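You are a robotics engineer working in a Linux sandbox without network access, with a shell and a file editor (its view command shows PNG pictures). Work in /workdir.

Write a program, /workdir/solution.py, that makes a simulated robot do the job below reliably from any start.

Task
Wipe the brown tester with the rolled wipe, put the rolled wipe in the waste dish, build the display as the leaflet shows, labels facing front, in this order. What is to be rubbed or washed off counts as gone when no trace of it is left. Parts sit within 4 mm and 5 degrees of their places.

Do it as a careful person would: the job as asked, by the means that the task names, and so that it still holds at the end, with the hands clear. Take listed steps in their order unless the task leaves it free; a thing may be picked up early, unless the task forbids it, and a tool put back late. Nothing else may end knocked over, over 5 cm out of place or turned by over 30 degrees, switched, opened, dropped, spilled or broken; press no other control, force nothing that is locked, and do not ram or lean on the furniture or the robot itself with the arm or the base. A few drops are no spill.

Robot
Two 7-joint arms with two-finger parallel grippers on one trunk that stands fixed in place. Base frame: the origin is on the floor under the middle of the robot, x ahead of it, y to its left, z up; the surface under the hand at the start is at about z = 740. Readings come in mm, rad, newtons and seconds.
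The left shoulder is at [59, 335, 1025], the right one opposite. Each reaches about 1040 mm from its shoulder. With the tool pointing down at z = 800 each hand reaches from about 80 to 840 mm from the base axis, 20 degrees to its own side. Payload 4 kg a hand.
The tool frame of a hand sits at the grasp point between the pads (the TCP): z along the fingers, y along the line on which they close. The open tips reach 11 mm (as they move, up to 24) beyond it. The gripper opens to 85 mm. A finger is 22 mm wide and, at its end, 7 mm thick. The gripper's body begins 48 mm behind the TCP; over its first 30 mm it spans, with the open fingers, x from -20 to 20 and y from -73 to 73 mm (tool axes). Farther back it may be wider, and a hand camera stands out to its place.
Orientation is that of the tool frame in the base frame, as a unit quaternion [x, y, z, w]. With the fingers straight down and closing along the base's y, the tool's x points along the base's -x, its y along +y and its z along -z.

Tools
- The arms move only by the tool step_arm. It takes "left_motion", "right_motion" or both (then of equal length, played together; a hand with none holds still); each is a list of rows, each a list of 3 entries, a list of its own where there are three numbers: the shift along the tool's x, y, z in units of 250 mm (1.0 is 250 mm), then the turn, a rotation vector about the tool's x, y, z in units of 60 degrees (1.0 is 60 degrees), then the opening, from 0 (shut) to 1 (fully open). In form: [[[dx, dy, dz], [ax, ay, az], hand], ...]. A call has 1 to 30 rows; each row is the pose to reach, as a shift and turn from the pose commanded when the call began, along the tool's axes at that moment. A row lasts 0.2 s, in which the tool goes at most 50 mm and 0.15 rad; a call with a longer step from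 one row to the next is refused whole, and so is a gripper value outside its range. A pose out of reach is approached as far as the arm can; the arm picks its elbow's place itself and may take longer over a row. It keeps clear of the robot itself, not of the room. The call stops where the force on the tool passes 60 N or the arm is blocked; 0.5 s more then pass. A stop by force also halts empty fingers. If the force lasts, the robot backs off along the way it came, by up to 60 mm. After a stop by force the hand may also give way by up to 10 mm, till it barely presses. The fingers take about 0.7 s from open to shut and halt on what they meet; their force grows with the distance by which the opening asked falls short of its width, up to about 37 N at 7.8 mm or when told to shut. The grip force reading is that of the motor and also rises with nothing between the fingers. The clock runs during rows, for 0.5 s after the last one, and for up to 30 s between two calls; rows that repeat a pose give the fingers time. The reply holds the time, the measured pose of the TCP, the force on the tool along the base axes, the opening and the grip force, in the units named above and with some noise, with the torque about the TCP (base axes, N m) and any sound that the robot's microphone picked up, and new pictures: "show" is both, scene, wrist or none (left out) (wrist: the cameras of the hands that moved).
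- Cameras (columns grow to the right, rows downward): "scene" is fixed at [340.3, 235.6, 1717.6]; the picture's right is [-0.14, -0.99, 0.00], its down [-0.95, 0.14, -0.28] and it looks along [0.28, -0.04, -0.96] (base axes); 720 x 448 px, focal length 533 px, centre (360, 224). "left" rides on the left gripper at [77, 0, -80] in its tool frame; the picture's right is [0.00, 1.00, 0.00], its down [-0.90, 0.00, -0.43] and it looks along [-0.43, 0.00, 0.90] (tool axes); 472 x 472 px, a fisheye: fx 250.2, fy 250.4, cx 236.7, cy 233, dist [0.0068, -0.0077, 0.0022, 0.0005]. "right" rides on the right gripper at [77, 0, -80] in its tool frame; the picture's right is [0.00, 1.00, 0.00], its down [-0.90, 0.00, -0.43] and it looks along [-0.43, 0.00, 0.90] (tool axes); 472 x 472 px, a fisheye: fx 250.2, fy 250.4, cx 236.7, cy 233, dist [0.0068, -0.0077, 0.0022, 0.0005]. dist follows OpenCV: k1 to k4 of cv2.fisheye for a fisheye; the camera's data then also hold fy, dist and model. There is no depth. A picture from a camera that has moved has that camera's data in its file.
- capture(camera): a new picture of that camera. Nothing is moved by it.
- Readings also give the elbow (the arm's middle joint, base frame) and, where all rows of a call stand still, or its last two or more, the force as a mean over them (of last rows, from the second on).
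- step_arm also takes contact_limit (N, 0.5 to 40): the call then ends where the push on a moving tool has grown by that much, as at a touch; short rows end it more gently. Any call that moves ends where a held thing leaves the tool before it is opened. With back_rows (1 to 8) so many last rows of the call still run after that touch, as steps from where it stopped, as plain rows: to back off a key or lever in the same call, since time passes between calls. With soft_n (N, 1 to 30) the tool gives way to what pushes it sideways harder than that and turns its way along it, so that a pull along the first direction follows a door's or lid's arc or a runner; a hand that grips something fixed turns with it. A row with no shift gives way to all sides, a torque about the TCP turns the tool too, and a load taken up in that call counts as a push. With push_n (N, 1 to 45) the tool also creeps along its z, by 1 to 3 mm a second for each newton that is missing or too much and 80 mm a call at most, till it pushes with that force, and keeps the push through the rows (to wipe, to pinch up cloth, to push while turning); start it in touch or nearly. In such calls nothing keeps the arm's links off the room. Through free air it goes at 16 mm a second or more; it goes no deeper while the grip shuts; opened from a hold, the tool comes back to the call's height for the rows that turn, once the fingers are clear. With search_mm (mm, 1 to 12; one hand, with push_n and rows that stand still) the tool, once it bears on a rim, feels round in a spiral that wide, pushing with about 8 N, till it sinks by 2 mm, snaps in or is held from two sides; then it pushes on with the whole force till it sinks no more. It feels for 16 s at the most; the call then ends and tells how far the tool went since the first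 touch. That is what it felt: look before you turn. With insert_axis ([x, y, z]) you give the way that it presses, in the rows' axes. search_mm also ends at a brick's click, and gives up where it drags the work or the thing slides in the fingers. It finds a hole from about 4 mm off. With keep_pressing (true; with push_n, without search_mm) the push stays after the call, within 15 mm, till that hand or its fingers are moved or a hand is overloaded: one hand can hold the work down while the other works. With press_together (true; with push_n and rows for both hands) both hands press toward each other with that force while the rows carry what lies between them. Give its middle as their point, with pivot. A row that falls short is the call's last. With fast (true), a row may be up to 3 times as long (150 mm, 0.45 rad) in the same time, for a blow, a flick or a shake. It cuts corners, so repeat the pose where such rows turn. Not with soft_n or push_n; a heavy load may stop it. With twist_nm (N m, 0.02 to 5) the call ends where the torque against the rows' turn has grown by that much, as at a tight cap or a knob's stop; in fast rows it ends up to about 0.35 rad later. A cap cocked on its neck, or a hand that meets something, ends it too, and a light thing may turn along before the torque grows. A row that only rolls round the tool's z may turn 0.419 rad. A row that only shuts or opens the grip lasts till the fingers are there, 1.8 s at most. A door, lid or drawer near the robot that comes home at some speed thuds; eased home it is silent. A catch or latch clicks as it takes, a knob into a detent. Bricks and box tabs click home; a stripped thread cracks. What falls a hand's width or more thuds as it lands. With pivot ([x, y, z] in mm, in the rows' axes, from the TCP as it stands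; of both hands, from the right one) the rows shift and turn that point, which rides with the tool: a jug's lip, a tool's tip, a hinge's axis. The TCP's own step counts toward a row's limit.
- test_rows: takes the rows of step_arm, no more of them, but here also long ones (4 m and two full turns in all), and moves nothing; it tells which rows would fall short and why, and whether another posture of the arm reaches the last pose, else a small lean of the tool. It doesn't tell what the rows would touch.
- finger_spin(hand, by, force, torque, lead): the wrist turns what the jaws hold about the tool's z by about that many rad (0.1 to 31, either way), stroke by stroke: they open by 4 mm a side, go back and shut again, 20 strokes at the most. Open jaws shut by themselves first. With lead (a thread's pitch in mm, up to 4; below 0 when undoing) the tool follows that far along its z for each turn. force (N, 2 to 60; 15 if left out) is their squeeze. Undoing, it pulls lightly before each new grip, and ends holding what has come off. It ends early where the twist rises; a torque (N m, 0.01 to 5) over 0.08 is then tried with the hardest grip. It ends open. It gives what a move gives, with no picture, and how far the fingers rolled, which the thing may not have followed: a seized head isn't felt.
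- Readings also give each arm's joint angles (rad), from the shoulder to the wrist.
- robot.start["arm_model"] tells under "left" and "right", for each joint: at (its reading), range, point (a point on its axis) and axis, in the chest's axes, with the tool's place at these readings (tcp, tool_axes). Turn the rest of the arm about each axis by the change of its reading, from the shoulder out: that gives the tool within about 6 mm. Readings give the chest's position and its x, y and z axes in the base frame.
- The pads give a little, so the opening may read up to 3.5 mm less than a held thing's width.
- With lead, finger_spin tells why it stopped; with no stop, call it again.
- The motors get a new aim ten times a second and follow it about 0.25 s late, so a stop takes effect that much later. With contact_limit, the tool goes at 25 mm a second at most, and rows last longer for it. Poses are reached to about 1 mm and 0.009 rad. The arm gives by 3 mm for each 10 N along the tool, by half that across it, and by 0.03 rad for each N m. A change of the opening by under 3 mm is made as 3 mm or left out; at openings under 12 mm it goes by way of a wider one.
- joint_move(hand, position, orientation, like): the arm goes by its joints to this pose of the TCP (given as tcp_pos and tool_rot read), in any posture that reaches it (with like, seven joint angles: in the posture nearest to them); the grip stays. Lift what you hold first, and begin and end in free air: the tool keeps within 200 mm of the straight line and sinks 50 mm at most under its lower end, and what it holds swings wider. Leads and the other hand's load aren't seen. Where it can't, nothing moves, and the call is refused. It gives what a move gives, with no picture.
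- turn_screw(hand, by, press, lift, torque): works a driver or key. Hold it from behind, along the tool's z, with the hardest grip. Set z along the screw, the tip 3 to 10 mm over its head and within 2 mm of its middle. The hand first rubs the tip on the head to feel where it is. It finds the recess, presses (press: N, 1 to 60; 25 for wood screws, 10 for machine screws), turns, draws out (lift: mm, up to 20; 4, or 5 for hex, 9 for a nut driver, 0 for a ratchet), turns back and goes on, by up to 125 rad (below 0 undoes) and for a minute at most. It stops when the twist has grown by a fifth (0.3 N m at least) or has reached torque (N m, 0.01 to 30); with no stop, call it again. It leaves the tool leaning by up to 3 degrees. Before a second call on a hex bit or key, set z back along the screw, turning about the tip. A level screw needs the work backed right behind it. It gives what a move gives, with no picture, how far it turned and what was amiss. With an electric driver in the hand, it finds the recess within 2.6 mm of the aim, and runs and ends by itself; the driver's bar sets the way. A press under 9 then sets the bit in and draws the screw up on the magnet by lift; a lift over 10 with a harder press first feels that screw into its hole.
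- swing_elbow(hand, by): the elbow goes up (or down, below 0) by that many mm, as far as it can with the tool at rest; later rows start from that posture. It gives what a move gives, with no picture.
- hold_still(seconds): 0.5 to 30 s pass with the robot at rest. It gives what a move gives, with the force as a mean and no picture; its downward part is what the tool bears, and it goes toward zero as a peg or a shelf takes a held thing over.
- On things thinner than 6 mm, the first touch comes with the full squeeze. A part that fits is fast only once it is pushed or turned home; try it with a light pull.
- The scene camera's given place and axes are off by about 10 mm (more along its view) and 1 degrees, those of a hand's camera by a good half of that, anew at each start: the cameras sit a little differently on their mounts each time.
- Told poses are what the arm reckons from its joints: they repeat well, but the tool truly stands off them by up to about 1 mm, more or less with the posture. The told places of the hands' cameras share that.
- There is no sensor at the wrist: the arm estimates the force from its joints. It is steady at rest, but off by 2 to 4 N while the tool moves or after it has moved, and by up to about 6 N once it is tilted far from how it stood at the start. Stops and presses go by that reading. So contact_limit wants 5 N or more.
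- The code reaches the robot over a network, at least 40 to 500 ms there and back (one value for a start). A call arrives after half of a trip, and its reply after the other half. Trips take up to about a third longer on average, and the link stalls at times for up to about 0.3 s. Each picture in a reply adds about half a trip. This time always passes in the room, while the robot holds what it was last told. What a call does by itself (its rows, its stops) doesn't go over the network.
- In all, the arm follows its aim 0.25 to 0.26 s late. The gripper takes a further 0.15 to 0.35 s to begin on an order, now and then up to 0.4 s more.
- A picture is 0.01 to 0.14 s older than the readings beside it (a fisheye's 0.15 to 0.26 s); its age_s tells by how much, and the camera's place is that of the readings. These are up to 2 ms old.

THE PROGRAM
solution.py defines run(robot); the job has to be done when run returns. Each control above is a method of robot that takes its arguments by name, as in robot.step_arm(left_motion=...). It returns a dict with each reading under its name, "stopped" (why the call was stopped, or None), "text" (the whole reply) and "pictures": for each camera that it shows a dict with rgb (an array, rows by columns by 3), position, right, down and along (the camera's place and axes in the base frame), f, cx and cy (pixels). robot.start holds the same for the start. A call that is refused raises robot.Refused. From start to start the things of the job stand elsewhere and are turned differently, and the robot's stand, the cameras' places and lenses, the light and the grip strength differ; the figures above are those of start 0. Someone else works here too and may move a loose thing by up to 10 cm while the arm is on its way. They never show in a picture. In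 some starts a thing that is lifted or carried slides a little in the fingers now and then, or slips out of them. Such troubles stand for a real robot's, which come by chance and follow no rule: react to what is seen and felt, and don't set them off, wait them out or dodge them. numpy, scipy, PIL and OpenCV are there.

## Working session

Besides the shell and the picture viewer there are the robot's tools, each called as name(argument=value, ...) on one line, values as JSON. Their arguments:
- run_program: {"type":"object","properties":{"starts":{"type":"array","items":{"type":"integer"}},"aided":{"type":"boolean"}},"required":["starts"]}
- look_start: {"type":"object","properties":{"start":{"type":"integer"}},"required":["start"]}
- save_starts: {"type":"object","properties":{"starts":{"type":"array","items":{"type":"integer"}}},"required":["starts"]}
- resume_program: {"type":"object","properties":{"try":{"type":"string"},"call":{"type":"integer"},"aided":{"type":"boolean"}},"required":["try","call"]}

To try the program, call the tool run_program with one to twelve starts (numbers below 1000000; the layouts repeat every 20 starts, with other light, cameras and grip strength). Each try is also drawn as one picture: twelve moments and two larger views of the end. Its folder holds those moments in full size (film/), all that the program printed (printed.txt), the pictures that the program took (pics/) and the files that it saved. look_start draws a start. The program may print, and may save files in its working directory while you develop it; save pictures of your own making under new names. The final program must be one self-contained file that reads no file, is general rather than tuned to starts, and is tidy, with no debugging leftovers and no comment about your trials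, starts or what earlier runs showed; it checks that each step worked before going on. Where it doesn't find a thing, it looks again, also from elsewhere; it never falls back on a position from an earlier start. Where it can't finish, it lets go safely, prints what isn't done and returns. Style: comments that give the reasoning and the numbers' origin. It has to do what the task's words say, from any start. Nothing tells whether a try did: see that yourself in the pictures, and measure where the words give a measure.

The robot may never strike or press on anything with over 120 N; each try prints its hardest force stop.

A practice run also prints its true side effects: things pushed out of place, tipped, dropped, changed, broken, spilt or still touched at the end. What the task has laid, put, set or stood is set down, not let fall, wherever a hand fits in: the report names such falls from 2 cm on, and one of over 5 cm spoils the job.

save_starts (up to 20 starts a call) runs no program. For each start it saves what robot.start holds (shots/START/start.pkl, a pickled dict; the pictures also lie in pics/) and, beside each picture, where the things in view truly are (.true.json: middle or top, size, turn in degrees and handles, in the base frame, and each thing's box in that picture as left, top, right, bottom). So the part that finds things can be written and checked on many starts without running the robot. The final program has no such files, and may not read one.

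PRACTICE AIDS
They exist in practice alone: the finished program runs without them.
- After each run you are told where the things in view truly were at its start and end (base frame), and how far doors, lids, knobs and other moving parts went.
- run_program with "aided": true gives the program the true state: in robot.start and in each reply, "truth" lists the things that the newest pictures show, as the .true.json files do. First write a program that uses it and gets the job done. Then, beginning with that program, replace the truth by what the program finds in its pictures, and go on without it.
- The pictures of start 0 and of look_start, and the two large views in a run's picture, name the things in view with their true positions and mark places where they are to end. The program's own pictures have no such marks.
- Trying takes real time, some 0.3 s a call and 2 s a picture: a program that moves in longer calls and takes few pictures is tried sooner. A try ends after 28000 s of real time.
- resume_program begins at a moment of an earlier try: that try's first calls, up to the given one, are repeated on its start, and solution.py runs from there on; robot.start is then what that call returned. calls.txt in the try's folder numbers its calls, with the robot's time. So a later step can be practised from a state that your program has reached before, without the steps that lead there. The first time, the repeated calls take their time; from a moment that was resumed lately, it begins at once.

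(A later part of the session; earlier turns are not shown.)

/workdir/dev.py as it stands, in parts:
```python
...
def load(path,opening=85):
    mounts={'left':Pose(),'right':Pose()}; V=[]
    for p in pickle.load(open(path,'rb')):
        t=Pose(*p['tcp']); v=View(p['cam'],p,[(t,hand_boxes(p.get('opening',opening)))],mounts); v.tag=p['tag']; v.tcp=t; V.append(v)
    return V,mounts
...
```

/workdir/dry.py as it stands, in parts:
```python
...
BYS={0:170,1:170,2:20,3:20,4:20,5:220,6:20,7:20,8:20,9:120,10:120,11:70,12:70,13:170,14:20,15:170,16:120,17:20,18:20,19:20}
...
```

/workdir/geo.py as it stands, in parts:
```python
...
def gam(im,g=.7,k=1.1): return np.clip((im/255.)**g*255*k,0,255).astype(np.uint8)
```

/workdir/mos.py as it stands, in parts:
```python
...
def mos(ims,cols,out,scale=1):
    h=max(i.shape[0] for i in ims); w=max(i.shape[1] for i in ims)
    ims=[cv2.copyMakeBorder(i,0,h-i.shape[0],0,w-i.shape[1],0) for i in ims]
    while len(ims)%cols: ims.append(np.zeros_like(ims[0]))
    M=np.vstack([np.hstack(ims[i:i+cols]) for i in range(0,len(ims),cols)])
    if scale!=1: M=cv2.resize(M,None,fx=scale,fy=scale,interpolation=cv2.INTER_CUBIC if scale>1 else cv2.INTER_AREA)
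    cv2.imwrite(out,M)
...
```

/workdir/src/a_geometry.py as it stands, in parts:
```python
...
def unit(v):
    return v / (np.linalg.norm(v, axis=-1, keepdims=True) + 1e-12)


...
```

```bash
cd /workdir; cat src/e_*.py src/f_*.py src/z_*.py
```

```text
# ---------------------------------------------------------------------------
# Finding the things and keeping track of them.
# ---------------------------------------------------------------------------

FOUND = 0.42  # over several pictures a shape has a support of 0.5 and more on its thing, 0.2 to 0.4 elsewhere
STANDING, SLOTTED = (3, 3, 0.3, 0.1, 0.1, 6), (3, 3, 0.3, 3, 0.1, 3)  # spreads, see Fit
HUES = {"pink": 353, "teal": 170, "orange": 27}
# Where the holders and the dish are on the parts' board, as seen from the header.
BOARD = {"first cheek": (CHEEK, -45, -49.5), "second cheek": (CHEEK, 45, -97), "rail": (RAIL, 0, -144.5),
         "dish": (DISH, 30, -198.5)}
# Each label has a patch that differs between front and back (a barcode, a fruit, beans): colour
# channel, heights, angles, heights of a plain band, and the log ratio above which it is the back.
MARKS = {"pink": (1, (74, 78, 82), (-21, -17, 17, 21), (91, 94), 0.45),
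         "teal": (0, (79, 81, 83), (-21, -17, 17, 21), (91, 94), 0.45),
         "orange": (2, (55, 58, 61), (-6, 0, 6), (44, 46), -0.35),
         "grey": (1, (66, 68, 70), (-19, -15, 15, 19), (78, 82), 0.33),
         "brown": (2, (38, 40, 42), (-18, 0, 18), (52, 55), -0.16)}


class Finder(Mover):
    """Looks with the hand cameras: the right one serves the tray, the left one the parts' board."""

    def __init__(self, robot):
        super().__init__(robot)
        self.mounts = {arm.name: Pose() for arm in self.arms}

    def snap(self, arm):
        """A picture is up to 0.26 s old, so it is taken after a row at rest."""
        picture = self.call("step_arm", show="wrist", **arm.motion([np.zeros(6)]))["pictures"][arm.name]
        view = View(arm.name, picture, [(arm.pose, hand_boxes(arm.gap)), *self.other(arm).solids()], self.mounts)
        view.told += arm.bias
        return view

    def look(self, arm, points, bearing, elevation, distance, swings=(0, 20, -20, 45, -45)):
        """A picture of some points, from as near to the given side as the arm gets."""
        middle, other = points.mean(0), self.other(arm)
        solids = [(pose, boxes) for pose, boxes in self.solids(arm)
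                  if clearance([Pose()], points, [(pose, boxes)])[0] > 1 or pose is other.pose]
        poses, costs = [], []
        for swing, rise in itertools.product(swings, (0, 12, 25)):
            back = turn(Z, bearing + swing) @ turn(Y, -elevation - rise) @ X
            eye = middle + distance * back
            loss = (swing / 40) ** 2 + (rise / 20) ** 2 + 4 * (1 - in_sight(eye, points, solids).mean())
            for share, yaw in itertools.product((0, 0.4, 0.7, 1), range(0, 360, 30)):
                R = turn(unit(np.cross(Z, back)), (90 - elevation - rise) * share) @ turn(Z, yaw) @ DOWN
                pose = arm.within_reach(Pose(eye - R @ CAMERA_AT, R))
                # The picture is free of the fingers from 30 degrees before to 15 behind the tool's z.
                ray = pose.local(middle) - CAMERA_AT
                off = (np.degrees(np.arctan2(ray[:2], ray[2])) - (-8, 0)) / (18, 25)
                poses.append(pose)
                costs.append(loss + off @ off + np.linalg.norm(arm.aim.offset(pose)[3:]) / 4)
        costs = np.array(costs) + 5 * arm.strain(poses)
        for k in np.argsort(costs)[:150]:
            if costs[k] < 9 and self.gaps(arm, [poses[k]])[0] > 25:
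                with contextlib.suppress(NoWay):
                    self.travel(arm, poses[k])
                    return self.snap(arm)
        raise NoWay(f"the {arm.name} camera can't be brought to see {middle.round()}")

    def sweep(self, arm):
        """Six pictures of the arm's own half of the table, from over 100 mm above everything."""
        views, middle = [], 135 + 295 * arm.side
        self.park(self.other(arm))
        for x, y, camera_turn, lean in ((520, 190, 90, 0), (570, 20, 80, 5), (540, -160, 90, 10),
                                        (600, -30, 0, 5), (560, -100, -80, 10), (450, 40, -90, 20)):
            point = np.array([x, middle + y * arm.side, 1000.0])
            self.travel(arm, arm.within_reach(Pose(point, arm.leaning(point, camera_turn * arm.side, lean))))
            views.append(self.snap(arm))
        return views

    def calibrated_sweep(self, arm, base=None):
        """A sweep, and pictures of the base with the hand turned three ways to calibrate the camera."""
        for _ in range(3):
            views = self.sweep(arm)
            if base is None:
                base = search(BASE, views, (640, 100, TABLE), (150, 300), np.arange(-178, 0, 4), 1, cell=3)[0][0]
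            for camera_turn in (-100, 0, 100):
                R = arm.leaning(base.p, camera_turn * arm.side, 20)
                self.travel(arm, arm.within_reach(Pose(base.p - R @ (CAMERA_AT + (-55, 0, 295)), R)))
                views.append(self.snap(arm))
            mount, base, sightings = calibrate(views, base)
            if sightings >= 3:
                self.mounts[arm.name] = mount
                return views, base
            base = None
        raise Trouble("the display's base was not found")

    def confirmed(self, shape, views, guesses, skip=()):
        """Those guesses that fit the pictures and keep off the known things, best first."""
        spread, solids = SLOTTED if isinstance(shape, Plate) else STANDING, self.solids(skip=skip)
        chosen = []
        for fit in sorted((Fit(shape, guess, views, spread, solids) for guess in guesses), key=lambda fit: -fit.support):
            if fit.support > FOUND and fit.count > 40 and clearance([fit.pose], [[0, 0, 8]], solids)[0] > 5:
                chosen.append(Thing(None, shape, fit.pose, spread))
                chosen[-1].views = list(views)
                solids.append((fit.pose, shape.boxes))
        return chosen

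    def seek(self, shape, views, centre, reach, keep, skip=()):
        radius = np.linalg.norm(shape.level_edges()[0][:, :2], axis=1).max()
        yaws = np.arange(-180, 180 if shape is CHEEK else 0, min(250 / radius, 15))
        found = search(shape, views, centre, reach, yaws, keep, self.solids(skip=skip))
        return self.confirmed(shape, views, [pose for pose, _ in found], skip)

    def enter(self, names, candidates):
        if len(candidates) < len(names):
            raise Trouble(f"not found: {', '.join(names)}")
        for name, thing in zip(names, candidates):
            thing.name, self.things[name] = name, thing

    def colour(self, thing, views, heights):
        seen = [skin_colour(thing.shape, thing.pose, view, heights, range(0, 360, 20), self.solids(skip=[thing]))
                for view in views]
        return np.average([colour for colour, _ in seen], 0, [weight + 1e-9 for _, weight in seen])

    def find_tray_things(self, views):
        centre, reach = (650, self.things["base"].pose.p[1] - 290, TRAY), (190, 260)
        tall = self.seek(TALL, views, centre, reach, 7)[:3]
        hues = [360 * colorsys.rgb_to_hsv(*self.colour(thing, views, (100, 105, 110)))[0] for thing in tall]
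        order = min(itertools.permutations(range(len(tall))),
                    key=lambda ks: sum(abs(wrap(hues[k] - hue)) for k, hue in zip(ks, HUES.values())))
        self.enter(HUES, [tall[k] for k in order])
        # The grey tester has a dark lid, the brown one a cream lid.
        short = self.seek(SHORT, views, centre, reach, 8)[:2]
        self.enter(("grey", "brown"), sorted(short, key=lambda thing: self.colour(thing, views, (112, 114)).sum()))
        self.enter(["wipe"], self.seek(WIPE, views, centre, reach, 6))

    def find_board_things(self, views):
        """The parts are packed with their print toward the robot."""
        self.enter(["header"], self.seek(HEADER, views, (650, self.things["base"].pose.p[1] + 310, TRAY), (190, 260), 3))
        header = self.things["header"].pose
        for name, (shape, x, y) in BOARD.items():
            place = standing(*header.p, header.yaw) * standing(x, y, 0, 0)
            guesses = [place * standing(0, dy, 0, yaw) for dy in (0, 3, -3) for yaw in (0, 180)[:1 + (shape is CHEEK)]]
            self.enter([name], self.confirmed(shape, views, guesses) or self.seek(shape, views, place.p, (110, 110), 25))

    def survey(self):
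        unseen = box((460, 900), 1000, (0, 900))  # nothing on the table is taller than 160 mm
        self.room.append(unseen)
        right_views, right_base = self.calibrated_sweep(self.right)
        left_views, base = self.calibrated_sweep(self.left, right_base)
        # The arms reckon up to 3 mm apart; the left one's frame is made the common one.
        self.right.bias = base.p - right_base.p
        self.right.aim += self.right.bias
        self.right.pose += self.right.bias
        for view in right_views:
            view.told += self.right.bias
        self.things["base"] = Thing("base", BASE, base, STANDING)
        for arm, views, find in ((self.left, left_views, self.find_board_things),
                                 (self.right, right_views, self.find_tray_things)):
            for tries_left in (2, 1, 0):
                known = dict(self.things)
                try:
                    find(views)
                    break
                except Trouble:
                    if not tries_left:
                        raise
                    self.things = known
                    views = self.sweep(arm) + [self.look(arm, np.array([[650, 135 + 295 * arm.side, 800.0]]), bearing, 55, 320)
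                                               for bearing in (130 + 15 * tries_left, 230 - 15 * tries_left)]
        self.room.pop()

    def refit(self, thing, views, spread=None):
        """Whether new pictures show the thing about where it is thought to be; its pose is refined."""
        spread, solids = spread or thing.spread, self.solids(skip=[thing])
        fit = Fit(thing.shape, thing.pose, views, spread, solids)
        if fit.support < thing.least_support or fit.count < 20:
            return False
        if thing.views and np.linalg.norm(fit.pose.p - thing.pose.p) < 4:
            views = thing.views[-9:] + views
            fit = Fit(thing.shape, thing.pose, views, spread, solids, (2, 1.5, 1, 1))
        thing.pose, thing.views = fit.pose, views
        return True

    def views_of(self, arm, thing, distance=280):
        middle = np.array([thing.pose.p + 50 * Z])
        bearing = azimuth(-arm.outward(thing.pose.p))
        return [self.look(arm, middle, bearing + swing, elevation, distance)
                for swing, elevation in ((-65, 55), (0, 65), (65, 55))]

    def nearest_arm(self, thing):
        return self.left if thing.pose.p[1] > 60 else self.right

    def find_again(self, thing):
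        """Looks for a thing that is not where it was, first nearby, then farther out."""
        arm = self.nearest_arm(thing)
        self.park(self.other(arm))
        views = self.views_of(arm, thing)
        if Fit(thing.shape, thing.pose, views, thing.spread, self.solids(skip=[thing])).support > FOUND:
            self.refit(thing, views)
            thing.least_support *= 0.8  # a false alarm: in this light its edges are faint
            return
        for reach in (115, 250):
            for level in (TRAY, TABLE):
                found = self.seek(thing.shape, views, (*thing.pose.p[:2], level), (reach, reach), 10, [thing])
                if found:
                    thing.pose, thing.views, thing.facing = found[0].pose, views, 0
                    return
            views += self.sweep(arm)
        raise Trouble(f"the {thing.name} can't be found")

    def read_label(self, thing, views):
        """Adds the pictures' evidence on which side is the front, and turns the pose to match."""
        channel, heights, angles, plain, limit = MARKS[thing.name]
        for view, side in itertools.product(views, (1, -1)):
            (mark, a), (band, b) = (skin_colour(thing.shape, thing.pose, view, rows, np.add(angles, -90 * side),
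                                                self.solids(skip=[thing])) for rows in (heights, plain))
            if min(a, b) > 0.2:
                thing.facing += side * min(a, b) * np.clip((limit - np.log(mark[channel] / band[channel])) / 0.2, -1, 1)
        if thing.facing < 0:
            thing.pose, thing.facing = thing.pose.turned(turn(Z, 180)), -thing.facing

    def settle_label(self, thing):
        """Looks at the tester's wide sides until it is clear which one bears the label."""
        arm = self.nearest_arm(thing)
        for elevation in (35, 50, 25):
            for side in sorted((1, -1), key=lambda side: -side * thing.pose.R[0, 1]):
                if thing.facing > 0.6:
                    return
                _, heights, angles, plain, _ = MARKS[thing.name]
                patch = thing.shape.surface(np.array([*heights, *plain])[:, None], np.add(angles, -90 * side))
                with contextlib.suppress(NoWay):
                    self.park(self.other(arm))
                    view = self.look(arm, thing.pose.at(patch.reshape(-1, 3)), azimuth(-side * thing.pose.R[:, 1]),
                                     elevation, 200)
                    if not self.refit(thing, [view]):
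                        raise Moved(thing)
                    self.read_label(thing, [view])


# ---------------------------------------------------------------------------
# Picking and placing.
# ---------------------------------------------------------------------------

PINCH = np.array([0, 0, 12.0])  # the middle of the pads, in tool axes
EDGE_ON = (0.3, 2, 0.3, 2, 0.1, 2)  # seen from the hand above it, a plate shows only how it stands sideways
STRIP_X = 512  # between the table's edge and the base


class Grip:
    """The tool's pose in a thing's axes, the width gripped and the opening to come in with."""

    def __init__(self, point, yaw, tilt, width, play, cost):
        R = turn(Z, yaw) @ DOWN @ turn(Y, tilt)
        self.pose, self.width, self.opening = Pose(point - R @ PINCH, R), width, width + play
        self.cost = cost + (tilt / 35) ** 2


def grips_for(shape):
    """Plates are taken by their faces near the top edge, testers by their caps."""
    tilts = (0, 12, -12, 24, -24, 36, -36)
    if isinstance(shape, Plate):
        spots = {CHEEK: [(28, 99)], HEADER: [(x, 97) for x in (0, 25, -25, 50, -50)],
                 RAIL: [(x, 31) for x in (0, 25, -25)]}[shape]
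        return [Grip(np.array([x, 0, z]), yaw, tilt, shape.thickness, 9.5, (x / 60) ** 2)
                for x, z in spots for yaw in (0, 180) for tilt in tilts]
    z = shape.height - 12
    width, depth = 2 * np.array(shape.halves(z))
    return [Grip(z * Z, yaw, tilt, *((width, 16, 0) if yaw % 180 else (depth, 18, 0.3)))
            for yaw in (0, 90, 180, 270) for tilt in tilts]


class Builder(Finder):
    """Carries things from where they are to where they belong."""

    def grip_costs(self, arm, thing, pose, grips):
        """How awkward each grip is with the thing at that pose; infinite where it won't do."""
        tools = [pose * grip.pose for grip in grips]
        costs = np.maximum(arm.strain(tools), arm.strain([tool + 20 * Z for tool in tools]))
        solids = [(Pose(), self.room), *self.solids(skip=[thing])]
        for k in np.isfinite(costs).nonzero()[0]:
            gap = clearance([tools[k], tools[k] + 25 * Z], hand_points(grips[k].opening), solids).min()
            costs[k] += grips[k].cost / 2 + 3 * max(1 - gap / 14, 0) ** 2 if gap > 2 else np.inf
        return costs

    def plan(self, thing, goal):
        """The arm, grip and destination of the next carry.

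        Where no grip serves both here and at the goal, the thing is first stood on the
        strip of table before the base, turned so that it can be gripped anew.
        """
        grips = grips_for(thing.shape)

        def costs_at(pose):
            return np.array([self.grip_costs(arm, thing, pose, grips) for arm in self.arms])

        here, there = costs_at(thing.pose), costs_at(goal)
        options = [((here + there).min(), here + there, goal)]
        if options[0][0] > 3 and isinstance(thing.shape, Oval):
            for y, yaw in itertools.product(self.things["base"].pose.p[1] + (0, 70, -70), range(0, 360, 30)):
                stop = standing(STRIP_X, y, TABLE, yaw)
                if clearance([stop], skin_points(thing.shape.boxes), self.solids(skip=[thing]))[0] > 8:
                    between = costs_at(stop)
                    options.append(((here + between).min() + (between + there).min() + 2, here + between, stop))
        cost, costs, destination = min(options, key=lambda option: option[0])
        if np.isinf(cost):
            raise Trouble(f"no grip takes the {thing.name} to its place")
        arm, grip = np.unravel_index(costs.argmin(), costs.shape)
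        return self.arms[arm], grips[grip], destination

    def pick(self, arm, thing, grip):
        """Looks from above and again before the fingers shut, in case the thing was moved."""
        self.park(self.other(arm))
        arm.opening = grip.opening
        for rise in (60, 0):
            tool = arm.within_reach(thing.pose * grip.pose + rise * Z)
            if rise:
                self.travel(arm, tool)
            else:
                self.move(arm, tool, 20)
            if isinstance(thing.shape, Plate):
                thing.views = []
            if not self.refit(thing, [self.snap(arm)], EDGE_ON if isinstance(thing.shape, Plate) else None):
                self.withdraw(arm, 60 - rise)
                raise Moved(thing)
        self.settle(arm, thing.pose * grip.pose)
        self.set_opening(arm, 0)
        if not -4.5 < arm.gap - grip.width < 3:  # the pads give by up to 3.5 mm
            self.set_opening(arm, grip.opening)
            self.withdraw(arm, 60)
            raise Moved(thing)
        arm.load, arm.hold, arm.grip = thing, grip.pose.inverse(), grip
        self.move(arm, arm.within_reach(arm.aim + 22 * thing.pose.R[:, 2]), 10)

    def withdraw(self, arm, rise):
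        self.play({arm: [arm.within_reach(row) for row in straight(arm.aim, arm.aim + rise * Z, 15)]})

    def release(self, arm):
        arm.load = None
        self.set_opening(arm, arm.grip.opening)
        self.withdraw(arm, 60)

    def anchored(self, view):
        """The view, shifted by the mm or so that it takes to agree with the base's known place."""
        base = self.things["base"]
        fit = Fit(BASE, base.pose, [view], (2, 2, 1, 0.2, 0.2, 0.2), self.solids(skip=[base]))
        if fit.count > 80:
            if fit.support < base.least_support:
                raise Moved(base)
            view.told = base.pose * fit.pose.inverse() * view.told
        return view

    def refit_from_two_sides(self, arm, thing, spread):
        """Refits a thing at the display on a picture of each hand.

        The other hand sees a plate's face, or a tester from the front and its own side.
        """
        other = self.other(arm)
        if isinstance(thing.shape, Oval):
            side = self.look(other, thing.pose.at(thing.shape.skin[::6, ::12].reshape(-1, 3)), 180 - 45 * other.side, 30, 270)
        else:
            normal = thing.pose.R[:, 1] * -np.sign(thing.pose.R[:, 1] @ (1, -other.side, 0))
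            swing, elevation = (20 * other.side, 35) if thing.shape is CHEEK else (0, 22)
            side = self.look(other, thing.pose.at(thing.shape.edges[0]), azimuth(normal) + swing, elevation, 260)
        thing.views = []
        return self.refit(thing, [self.anchored(side), self.anchored(self.snap(arm))], spread)

    def gauge(self, arm):
        """Measures how the load sits in the fingers; it can slide and turn between the pads."""
        thing = arm.load
        closing = np.abs(arm.hold.R[1])  # in the thing's axes
        spread = np.r_[4 - 3.3 * closing, 0.3 + 4 * closing] + (0, 0, 0, 0, 0, 0.7 * isinstance(thing.shape, Oval))
        if not self.refit_from_two_sides(arm, thing, tuple(spread)):
            raise Trouble(f"the {thing.name} is not seen in the fingers")
        arm.hold = arm.pose.inverse() * thing.pose

    def place(self, arm, goal, entry):
        """Lowers the load into its place by touch; `entry` is the depth of the way in."""
        thing = arm.load

        def tool(shift):
            return (goal + shift) * arm.hold.inverse()

        self.travel(arm, tool((entry + 12) * Z))
        self.gauge(arm)
        for x, y in ((0, 0), (0, 1), (0, -1), (1.5, 0), (-1.5, 0), (0, 2), (0, -2)):
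            shift = goal.R @ (x, y, 0)
            self.settle(arm, tool(shift + (entry + 4) * Z), 10)
            self.move(arm, tool(shift - 8 * Z), 8, contact_limit=8)
            if thing.pose.p[2] < goal.p[2] + 3.5:
                return self.release(arm)
        raise Trouble(f"the {thing.name} won't go in")

    def inspect(self, arm, thing, goal):
        """How far the thing is off its place, in mm and degrees."""
        if not self.refit_from_two_sides(arm, thing, (3, 3, 3, 3, 3, 3)):
            raise Moved(thing)
        middle = np.mean(thing.shape.boxes, (0, 1))
        return np.linalg.norm(thing.pose.at(middle) - goal.at(middle)), np.degrees(np.linalg.norm(goal.offset(thing.pose)[3:]))

    def install(self, name, seat, entry):
        """Brings a part to its seat (a pose in the base's axes), trying again where a step fails."""
        thing = self.things[name]
        for _ in range(7):
            try:
                goal = self.things["base"].pose * seat
                holder = next((arm for arm in self.arms if arm.load), None)
                if not holder:
                    if name in MARKS:
                        self.settle_label(thing)
                    holder, grip, destination = self.plan(thing, goal)
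                    self.pick(holder, thing, grip)
                self.place(holder, destination, entry if destination.p[2] > TABLE else 0)
                distance, angle = self.inspect(holder, thing, goal)
                if distance < 3.8 and angle < 4:
                    return
            except Dropped as dropped:
                self.call("hold_still", seconds=2)
                dropped.thing.pose = standing(*dropped.thing.pose.p[:2], TRAY, dropped.thing.pose.yaw)
                self.find_again(dropped.thing)
            except Moved as moved:
                self.find_again(moved.thing)
        raise Trouble(f"the {name} doesn't come to sit in its place")

    def build(self):
        self.install("first cheek", standing(SLOT_X, 0, 9.3, 90), 12)
        self.install("second cheek", standing(-SLOT_X, 0, 9.3, 90), 12)
        self.install("header", standing(0, 52, 98.5, 0), 36)
        self.install("rail", standing(0, -52, 26, 0), 28)
        for name, (x, y) in POCKETS.items():
            self.install(name, standing(x, y, (STEP if y > 0 else DECK) - 7, 0), 7)


def run(robot):
    job = Builder(robot)
    job.survey()
    job.build()


# ---- development only ----
import pickle, sys, traceback
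_LOG, _PICS, _S = open("log.txt", "w"), [], {"t": 0, "n": 0, "truth": {}, "job": None, "snd": set()}
np.set_printoptions(precision=1, suppress=True, linewidth=200)
def _log(*a): print("%6.1f #%d" % (_S["t"], _S["n"]), *a, file=_LOG, flush=True)
def _stack(): return [f.name for f in traceback.extract_stack()[:-2] if "solution" in f.filename and not f.name.startswith("_") and f.name != "run"]
def _pp(p): return "(%.1f %.1f %.1f y%.1f t%.1f)" % (*p.p, p.yaw, p.tilt)
def _d(a, b): return a.offset(b) * np.array([1, 1, 1, 57.3, 57.3, 57.3])
_call0 = Mover.call
def _call(self, control, **k):
    _S["job"] = self; _S["n"] += 1
    try: r = _call0(self, control, **k)
    except Dropped as e:
        _log("DROPPED", e.thing.name, "/".join(_stack()[-4:]), [a.pose.p for a in self.arms]); raise
    except self.robot.Refused as e:
        _S["n"] -= 1; _log("REFUSED", control, e); raise
    _S["t"] = r["time"]
    odd = [l for l in r["text"].split("\n") if not l.startswith(("time", "left_", "right_", "chest", "left joints", "right joints", "picture", "truth")) and l.strip()]
    if "show" not in k:
        hs = [a for a in self.arms if f"{a.name}_motion" in k or k.get("hand") == a.name]
        _log(" ", "/".join(_stack()[-3:-1]), control if control != "step_arm" else "", {q: v for q, v in k.items() if "motion" not in q and control == "step_arm"} or "",
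             *["%s%d %s o%.1f F%s q%s" % (a.name[0].upper(), len(k.get(f"{a.name}_motion", [])), a.pose.p, a.gap, a.force, a.joints) for a in hs], " | ".join(o[:260] for o in odd))
    tr = r.get("truth"); tr = tr.get("things", []) if isinstance(tr, dict) else tr or []
    _S["last_truth"] = tr
    for t in tr:
        if "centre" in t and "lid" not in t["name"] and "board" not in t["name"] and "cheek" not in t["name"]:
            old = _S["truth"].get(t["name"]); _S["truth"][t["name"]] = t
            if old and np.linalg.norm(np.subtract(old["centre"], t["centre"])) > 2.5 or old and abs(wrap(old.get("yaw", 0) - t.get("yaw", 0))) > 4:
                _log("    TRUTH", t["name"], old["centre"], old.get("yaw"), "->", t["centre"], t.get("yaw"), "tilt", t.get("tilt"))
    return r
Mover.call = _call
_snap0 = Finder.snap
def _snap(self, arm):
    v = _snap0(self, arm); st = _stack()
    _PICS.append(dict(v.lens, cam=arm.name, tag="/".join(st), t=_S["t"], n=_S["n"], told=(v.told.p, v.told.R), mount=(self.mounts[arm.name].p, self.mounts[arm.name].R),
                      hands=[(a.pose.p, a.pose.R, float(a.gap)) for a in (arm, self.other(arm))], things={n: (t.pose.p, t.pose.R) for n, t in self.things.items()}, truth=_S["last_truth"]))
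    v.k = len(_PICS) - 1; _log("  pic", v.k, arm.name); return v
Finder.snap = _snap
_fit0 = Fit.__init__
def _fit(self, shape, guess, views, *a, **k):
    _fit0(self, shape, guess, views, *a, **k); st = _stack()
    if st[-1] not in ("calibrate", "<listcomp>", "seek"):
        nm = [n for n, v in globals().items() if v is shape]
        _log("  FIT", "/".join(st[-2:]), nm[0] if nm else "?", [v.k for v in views], "sup %.2f n %d" % (self.support, self.count), _pp(self.pose), "d", _d(guess, self.pose))
Fit.__init__ = _fit
def _trace(cls, name, show):
    f = getattr(cls, name)
    def _g(self, *a, **k):
        try: r = f(self, *a, **k)
        except Exception as e:
            _log("EXC in", name, type(e).__name__, e); raise
        s = show(self, r, *a, **k)
        if s: _log(name.upper(), s)
        return r
    setattr(cls, name, _g)
_trace(Finder, "survey", lambda s, r: "bias %s " % s.right.bias + " ".join(n + _pp(t.pose) for n, t in s.things.items()))
_trace(Finder, "seek", lambda s, r, *a, **k: " ".join(_pp(t.pose) for t in r) or "nothing")
_trace(Finder, "find_again", lambda s, r, t: t.name + _pp(t.pose))
_trace(Finder, "read_label", lambda s, r, t, v: "%s %.2f yaw %.0f" % (t.name, t.facing, t.pose.yaw))
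_trace(Builder, "plan", lambda s, r, t, g, *a, **k: "%s %s tilt %.0f width %.0f -> %s" % (t.name, r[0].name, 180 - r[1].pose.tilt, r[1].width, _pp(r[2])))
_trace(Builder, "gauge", lambda s, r, a: "slide %s" % _d(a.grip.pose, a.hold.inverse()))
_trace(Builder, "inspect", lambda s, r, a, t, g, *_: "%s %s off %s" % (t.name, np.array(r), _d(g, t.pose)))
_trace(Builder, "install", lambda s, r, n, *a: n + " done")
for _n in ("pick", "place"): _trace(Builder, _n, lambda *a, **k: None)
_run0 = run
def run(robot):
    try: _run0(robot)
    except Exception:
        traceback.print_exc(file=_LOG); print(traceback.format_exc()[-90:])
    finally:
        _log("END"); pickle.dump(_PICS, open("pics.pkl", "wb"))
```

```bash
cd /workdir; cat exp_wipe.py; cat dry.py; cat fake.py
```

```text
AL=30
PZ=[-5,0,5,15,25,45,63,75,85,120]; PA=[27,28,29.3,29.5,28.7,25.7,23.5,25,27.3,27.3]
def support(th,z):
    a=np.interp(z,PZ,PA); b=a*.58; t=np.radians(th)
    return (abs(b*np.cos(t))**1.6+abs(a*np.sin(t))**1.6)**(1/1.6)
def wiper(n,e,al=AL):
    c,s=np.cos(np.radians(al)),np.sin(np.radians(al)); R=frame(c*e-s*n,c*n+s*e)
    return R,R@np.array([-11,0,24.])          # leading fingertip corner
def run(robot):
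    b=Rb(robot)
    try: go(b,robot)
    finally: b.save()
def go(b,robot):
    V={4789:0,3424:1,5473:2,3354:3,5049:4,5505:5,3347:6,4761:7}[round(robot.start['left_tcp_pos'][0]*10)]
    lid,dl,passes,d,deep=[(0,0,12,1,.2),(0,0,10,0,.2),(4,1.5,8,.5,.2),(8,1.5,6,.5,.3),(16,1.5,10,1.5,.2),(8,-1,8,0,0),(16,0,8,1,.3),(12,4,10,1,0)][V]
    psi=45; S=np.array([510,110,740.]); H=116
    Rt=down(psi+180); Rs=down(psi,80)@rot(Z,180)
    b.jm('left',[450,400,1000],down(90,-30))
    b.jm('right',[528,-33,940],down(-90)); b.move('right',[528,-33,748+H],step=20,op=75,hold=2); print(b.grip('right',0))
    b.play({'right':b.through('right',[([528,-33,930],None),(S+Z*190,Rt),(S+Z*(H+10),Rt)],30)}); b.move('right',S+Z*H,step=5,hold=1); b.grip('right',85)
    b.play({'right':b.through('right',[(S+Z*230,Rt),([350,-330,1020],Rt)])})
    R,c=wiper(-Z,-Y); P=np.array([497,-146,755.])-c
    b.jm('left',[480,150,1050],R); b.move('left',P-R[:,2]*120,op=38); b.move('left',P,step=30,hold=1); t0=b.last['time']; print('wipe',b.grip('left',0))
    Rl,cl=wiper(-Z,rot(Z,psi)@-X); wait=S+[70,170,200]
    b.play({'left':b.through('left',[(P-R[:,2]*130,R),([480,0,960],R),(wait,Rl)])})
    if lid:
        G=S+Z*72
        b.jm('right',G-Rs[:,2]*60+Z*170,Rs,np.array([.32,1.1,-.7,2.2,0.17,-1.3,.6])); b.move('right',G-Rs[:,2]*60); b.move('right',G,step=20,hold=1); print('side',b.grip('right',0))
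        u=Rl[:,1]; top=S+Z*(117+dl)-cl
        P=b.through('left',[(top+Z*40,Rl),(top+Z*12,Rl),(top+Z*2,Rl)],35)
        for k in range(lid): P+=[(top+u*20*(-1)**k-Z*1.5,Rl)]*2
        r=b.play({'left':P+[(top,Rl)]*2}); print('lid',r['left_ft_force'],r['right_ft_force'],r['left_opening']); b.snap('right')
        b.play({'left':b.through('left',[(top+Z*40,Rl),(wait,Rl)])}); b.snap('right')
        b.grip('right',85); b.move('right',G-Rs[:,2]*60); b.move('right',G-Rs[:,2]*40+Z*160)
    T=rot(Z,psi-90)@rot(X,50); a=T@Z; n0=T@-Y; T=T@rot(Z,-15); n=T@-Y; e=T@X
    Rt=down(psi)@rot(Z,180)
    b.jm('right',S+Z*220,Rt,np.array([.5,1.03,-.74,.99,.63,1.32,-.33])); b.move('right',S+Z*H,step=20,hold=2); print('top',b.grip('right',0),b.last['right_joint angles'])
    foot=np.array([540,130,800.])
    def holder(th): return foot+a*H,rot(a,th)@frame(-n,-a)
    Rw,cw=wiper(n,e)
    def tip(th,z,off): return foot+a*z-n*(support(th,z)+off)-cw,Rw
    b.play({'right':b.through('right',[(S+Z*(H+70),None),holder(0)]),'left':b.through('left',[(wait+[30,30,0],None),tip(0,50,110)])}); print(b.last['right_joint angles'])
    L=[];Hh=[]
    def add(th,z,off): L.append(tip(th,z,off)); Hh.append(holder(th))
    add(0,50,70); add(0,50,35); add(0,50,10)
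    for th in [0,90,180,270]:
        wide=th%180==0; hi=100 if wide else 86
        zs=[0,0,32,64,hi,hi]
        if th: 
            for t in np.linspace(th-90,th,5)[1:]: add(t,4,d+1.5)
        else: add(0,4,d+2)
        for k in range(passes):
            for z in (zs[2:] if k%2==0 else zs[-3::-1]): add(th,z,d-(deep*k*(116-z)/116 if wide else 0))
            if k==0 and not wide:
                for j in range(passes//3):
                    for t in [15,30,10,-10,-30,-15,0]: add(th+t,86,d)
    add(270,10,20); add(270,10,50)
    print('rows',len(L)); t1=b.last['time']
    r=b.play({'left':L,'right':Hh}); print('rub time',b.last['time']-t1,r['left_opening'],r['right_opening'],r['right_joint angles'])
    R,c=wiper(-Z,rot(Z,24)@-Y); P=np.array([591,452,760.])-c
    b.play({'left':b.through('left',[(b.cmd['left'][0]+Z*70,None),(P+Z*170,R)])+[(P+Z*z,R) for z in (125,80,45,20,0)]}); b.grip('left',35); b.move('left',P+Z*170); print('cloth time',b.last['time']-t0); b.snap('left')
    C=foot+a*55; b.open['left']=85; Rv=frame(e,n)@rot(Y,25.4); b.move('left',C-n*140-Rv@np.array([77,0,-80])-e*20,Rv)
    for k in range(7):
        b.move('right',*holder(270-45*k)); b.snap('left')
    b.move('left',wait+[0,150,50]); b.play({'right':b.through('right',[(S+Z*(H+70),Rt),(S+Z*(H+10),Rt)])}); b.snap('right'); b.move('right',S+Z*H,step=5,hold=1); b.grip('right',85); b.move('right',S+Z*170); b.snap('right')
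# dry run of the planning on true layouts: no pictures, ideal arms
import sys
from dev import *
BYS={0:170,1:170,2:20,3:20,4:20,5:220,6:20,7:20,8:20,9:120,10:120,11:70,12:70,13:170,14:20,15:170,16:120,17:20,18:20,19:20}
class Fake:
    class Refused(Exception): pass
    def __init__(s,i):
        s.start=pickle.load(open(f'shots/{i}/start.pkl','rb')); s.st=dict(s.start); s.st['text']=''; s.width={'left':0,'right':0}; s.calls=0; s.caps=0; s.flip={'left':False,'right':False}
    def put(s,h,p):
        s.st[h+'_tcp_pos']=p.p; s.st[h+'_tool_rot']=Rotation.from_matrix(p.R).as_quat()
        a=getattr(s.job,h); q=a.postures([p],s.flip[h])[0]
        if abs(q[6]-s.st[h+'_joint angles'][6])>2.5 and s.st['time']>5 and not s.jump: print('  !! q7 wrap',h,p.p)
        if (np.abs(q)>JOINT_LIMITS).any() and s.st['time']>5: print('  !! limit',h,p.p,q)
        if a.stretch(p)>FULL_STRETCH+4: print('  !! reach',h,p.p,a.stretch(p))
        s.st[h+'_joint angles']=q; R3=Rotation.from_euler('ZYZ',q[:3]*((-1,1,1) if h=='left' else (1,1,-1))).as_matrix(); s.st[h+'_elbow']=a.shoulder+UPPER_ARM*R3[:,2]
    def step_arm(s,**k):
        s.calls+=1; s.caps+='show' in k; s.st['stopped']=None; s.jump=False
        for h in('left','right'):
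            m=k.get(h+'_motion')
            if not m: continue
            assert len(m)<=30
            p0=Pose(s.st[h+'_tcp_pos'],Rotation.from_quat(s.st[h+'_tool_rot']).as_matrix()); pp=p0
            for r in m:
                p=p0.nudged(np.r_[np.array(r[0])*250,np.array(r[1])*np.pi/3]); d=pp.offset(p)
                if np.linalg.norm(d[:3])>50 or np.linalg.norm(d[3:])>.15: print('  !! ROW too long',h,d)
                pp=p; s.put(h,p)
            if k.get('contact_limit'): s.put(h,pp+8*Z); s.st['stopped']='as was asked'
            s.st[h+'_opening']=max(m[-1][2]*85,s.width[h]); n=len(m)
        s.st['time']+=n*.2+.7
        return dict(s.st)
    def joint_move(s,hand,position,orientation,like):
        s.flip[hand]=like[5]<0; s.jump=True; s.st['stopped']=None
        s.put(hand,Pose(position,Rotation.from_quat(orientation).as_matrix())); s.st['time']+=5; return dict(s.st)
    def capture(s,camera): s.caps+=1; s.st['time']+=.5; s.st['stopped']=None; return dict(s.st)
    def hold_still(s,seconds): s.st['time']+=seconds; s.st['stopped']=None; return dict(s.st)
def setup(i,cls,verbose=True):
    class Dry(cls):
        def refit(s,thing,views,spread=None): return True
        def anchored(s,v): return v
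        def read_label(s,thing,views): thing.facing+=1
        def pick(s,arm,thing,grip):
            s.robot.width[arm.name]=grip.width-.5; super().pick(arm,thing,grip)
        def release(s,arm): s.robot.width[arm.name]=0; super().release(arm)
        def plan(s,thing,goal):
            a,g,d=super().plan(thing,goal); t=np.degrees(np.arccos(-g.pose.R[2,2]))
            s.log.append('%s:%s%d%s%s'%(thing.name[:6],a.name[0].upper(),round(t),'' if d is goal else '>stage','/%.1f'%(s.grip_costs(a,thing,thing.pose,[g])+s.grip_costs(a,thing,d,[g]))[0])); return a,g,d
    r=Fake(i); j=Dry(r); r.job=j; j.log=[]; T=things(i)
    H=T['header']; H=standing(*H.p,H.yaw)
    j.things['base']=Thing('base',BASE,standing(625,BYS[i],740,-90),STANDING)
    j.things['header']=Thing('header',HEADER,H*Pose((0,4.2,0),turn(X,3.4)),SLOTTED)
    for n,(sh,x,y) in BOARD.items(): j.things[n]=Thing(n,sh,H*Pose((x,y+3.5,0),turn(Z,CHEEK_YAW if sh is CHEEK else 0)),SLOTTED)
    for n in POCKETS: j.things[n]=Thing(n,TALL if n in HUES else SHORT,T[n],STANDING)
    j.things['wipe']=Thing('wipe',WIPE,T['wipe'],STANDING)
    return r,j
CHEEK_YAW=0
if __name__=='__main__':
  for i in map(int,sys.argv[1:]):
    r,j=setup(i,Builder); t=time.time()
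    try:
        j.sweep(j.right); j.sweep(j.left); j.build()
    except Trouble as e: print('  TROUBLE',e)
    print(i,' '.join(j.log),'| t %d calls %d pics %d cpu %d'%(r.st['time'],r.calls,r.caps,time.time()-t))
# dry run: checks row limits only
import numpy as np,pickle,sys
from scipy.spatial.transform import Rotation as Rot
import kin
class Fake:
    class Refused(Exception): pass
    def __init__(s,i):
        s.start=pickle.load(open(f'shots/{i}/start.pkl','rb')); s.st=dict(s.start); s.st['stopped']=None; s.st['text']=''
    def step_arm(s,**k):
        for h in('left','right'):
            m=k.get(h+'_motion')
            if not m: continue
            assert len(m)<=30
            p0=np.array(s.st[h+'_tcp_pos']); R0=Rot.from_quat(s.st[h+'_tool_rot']); pp,RR=p0,R0
            for r in m:
                p=p0+R0.apply(np.array(r[0])*250); R=R0*Rot.from_rotvec(np.array(r[1])*np.pi/3); w=(RR.inv()*R).as_rotvec()
                roll=np.hypot(w[0],w[1])<1e-3 and np.linalg.norm(p-pp)<.01
                if np.linalg.norm(p-pp)>50 or np.linalg.norm(w)>(.419 if roll else .15): print('ROW too long',h,np.linalg.norm(p-pp),w)
                if kin.postures(h,p,R.as_matrix()) is None: print('reach',h,p)
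                pp,RR=p,R
            s.st[h+'_tcp_pos']=pp; s.st[h+'_tool_rot']=RR.as_quat()
        s.st['time']+=len(m or k.get('left_motion'))*.2+.7
        return dict(s.st)
    def joint_move(s,hand,position,orientation,like):
        s.st[hand+'_tcp_pos']=position; s.st[hand+'_tool_rot']=orientation; s.st[hand+'_joint angles']=like; s.st['time']+=4; return dict(s.st)
    def capture(s,camera): return dict(s.st)
if __name__=='__main__':
    import solution
    for i in sys.argv[1:]: solution.run(Fake(int(i)))
```

View /workdir/start0/pics/000_scene.png

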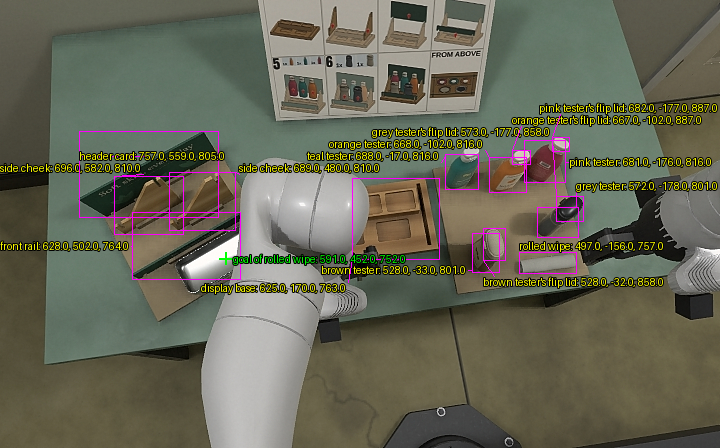

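```bash
cd /workdir; cat tr.py mos.py | head -60; ls runs | tail -30; ls runs/020_start11; nproc; free -g | head -2
```

```text
import json,pickle,numpy as np
def truth(i):
    T={}
    for c in ['scene','left','right']:
        for t in json.load(open(f'shots/{i}/pics/000_{c}.true.json'))['things']:
            p=t.get('centre',t.get('top'))
            T[(t['name'],tuple(p))]=t
    return list(T.values())
if __name__=='__main__':
  for i in range(20):
    s=pickle.load(open(f'shots/{i}/start.pkl','rb'))
    print('==',i,s['left_tcp_pos'],s['right_tcp_pos'],s['chest position'],s['pictures']['scene']['position'],s['pictures']['scene']['f'],s['pictures']['left']['f'])
    o=[]
    for t in sorted(truth(i),key=lambda t:t['name']):
        if 'lid' in t['name']: continue
        p=t.get('centre',t.get('top'))
        o.append('%s %s %s'%(t['name'].replace(' tester','').replace('display ',''),','.join('%d'%v for v in p),'y%d'%t['yaw'] if 'yaw' in t else ''))
    print('; '.join(o))
import sys,cv2,glob,numpy as np
# mos.py out cols scale files...   (hand pictures are turned upright)
def mos(ims,cols,out,scale=1):
    h=max(i.shape[0] for i in ims); w=max(i.shape[1] for i in ims)
    ims=[cv2.copyMakeBorder(i,0,h-i.shape[0],0,w-i.shape[1],0) for i in ims]
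    while len(ims)%cols: ims.append(np.zeros_like(ims[0]))
    M=np.vstack([np.hstack(ims[i:i+cols]) for i in range(0,len(ims),cols)])
    if scale!=1: M=cv2.resize(M,None,fx=scale,fy=scale,interpolation=cv2.INTER_CUBIC if scale>1 else cv2.INTER_AREA)
    cv2.imwrite(out,M)
if __name__=='__main__':
    ims=[]
    for f in sys.argv[4:]:
        im=cv2.imread(f)
        if im.shape[0]==472: im=im[::-1,::-1].copy()
        cv2.putText(im,f.split('/')[-1][:-4],(2,14),0,.5,(0,255,255),1); ims.append(im)
    mos(ims,int(sys.argv[2]),sys.argv[1],float(sys.argv[3]))
014_start140
014_start20
014_start40
014_start60
014_start80
015_start40
016_start1
016_start10
016_start2
016_start3
016_start4
016_start5
016_start6
016_start7
016_start8
016_start9
017_start1
017_start2
017_start3
018_start1
019_start2
019_start5
020_start11
020_start13
020_start16
020_start18
020_start3
020_start4
020_start5
020_start9
calls.txt
film
film.png
log.txt
pics
pics.pkl
printed.txt
solution.py
2
               total        used        free      shared  buff/cache   available
Mem:               3           0           3           0           0           3
```

```bash
cd /workdir; cat > t30.py <<'E'
from dev import *
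from dry import BYS
ims=[]
for i in range(20):
    s=pickle.load(open(f'shots/{i}/start.pkl','rb')); p=s['pictures']['scene']; rgb=p['rgb'][...,::-1]
    R=np.array([p['right'],p['down'],p['along']]).T
    a=np.arange(210,-210,-1.1)[None,:,None]; b=np.arange(150,-10,-1.1)[:,None,None]
    P=np.array([845,BYS[i]+0.,745])+a*Y+b*unit(np.array([.75,0,.66]))
    c=(P-p['position'])@R; u=(c[...,:2]/c[...,2:]*p['f']+(p['cx'],p['cy'])).astype(np.float32)
    im=gam(cv2.remap(np.ascontiguousarray(rgb),u,None,cv2.INTER_CUBIC)); cv2.putText(im,str(i),(2,12),0,.45,(0,0,255),1); ims.append(im)
mos(ims,4,'v/leaf.png')
E
python3 t30.py
```

```text
(no output)
```

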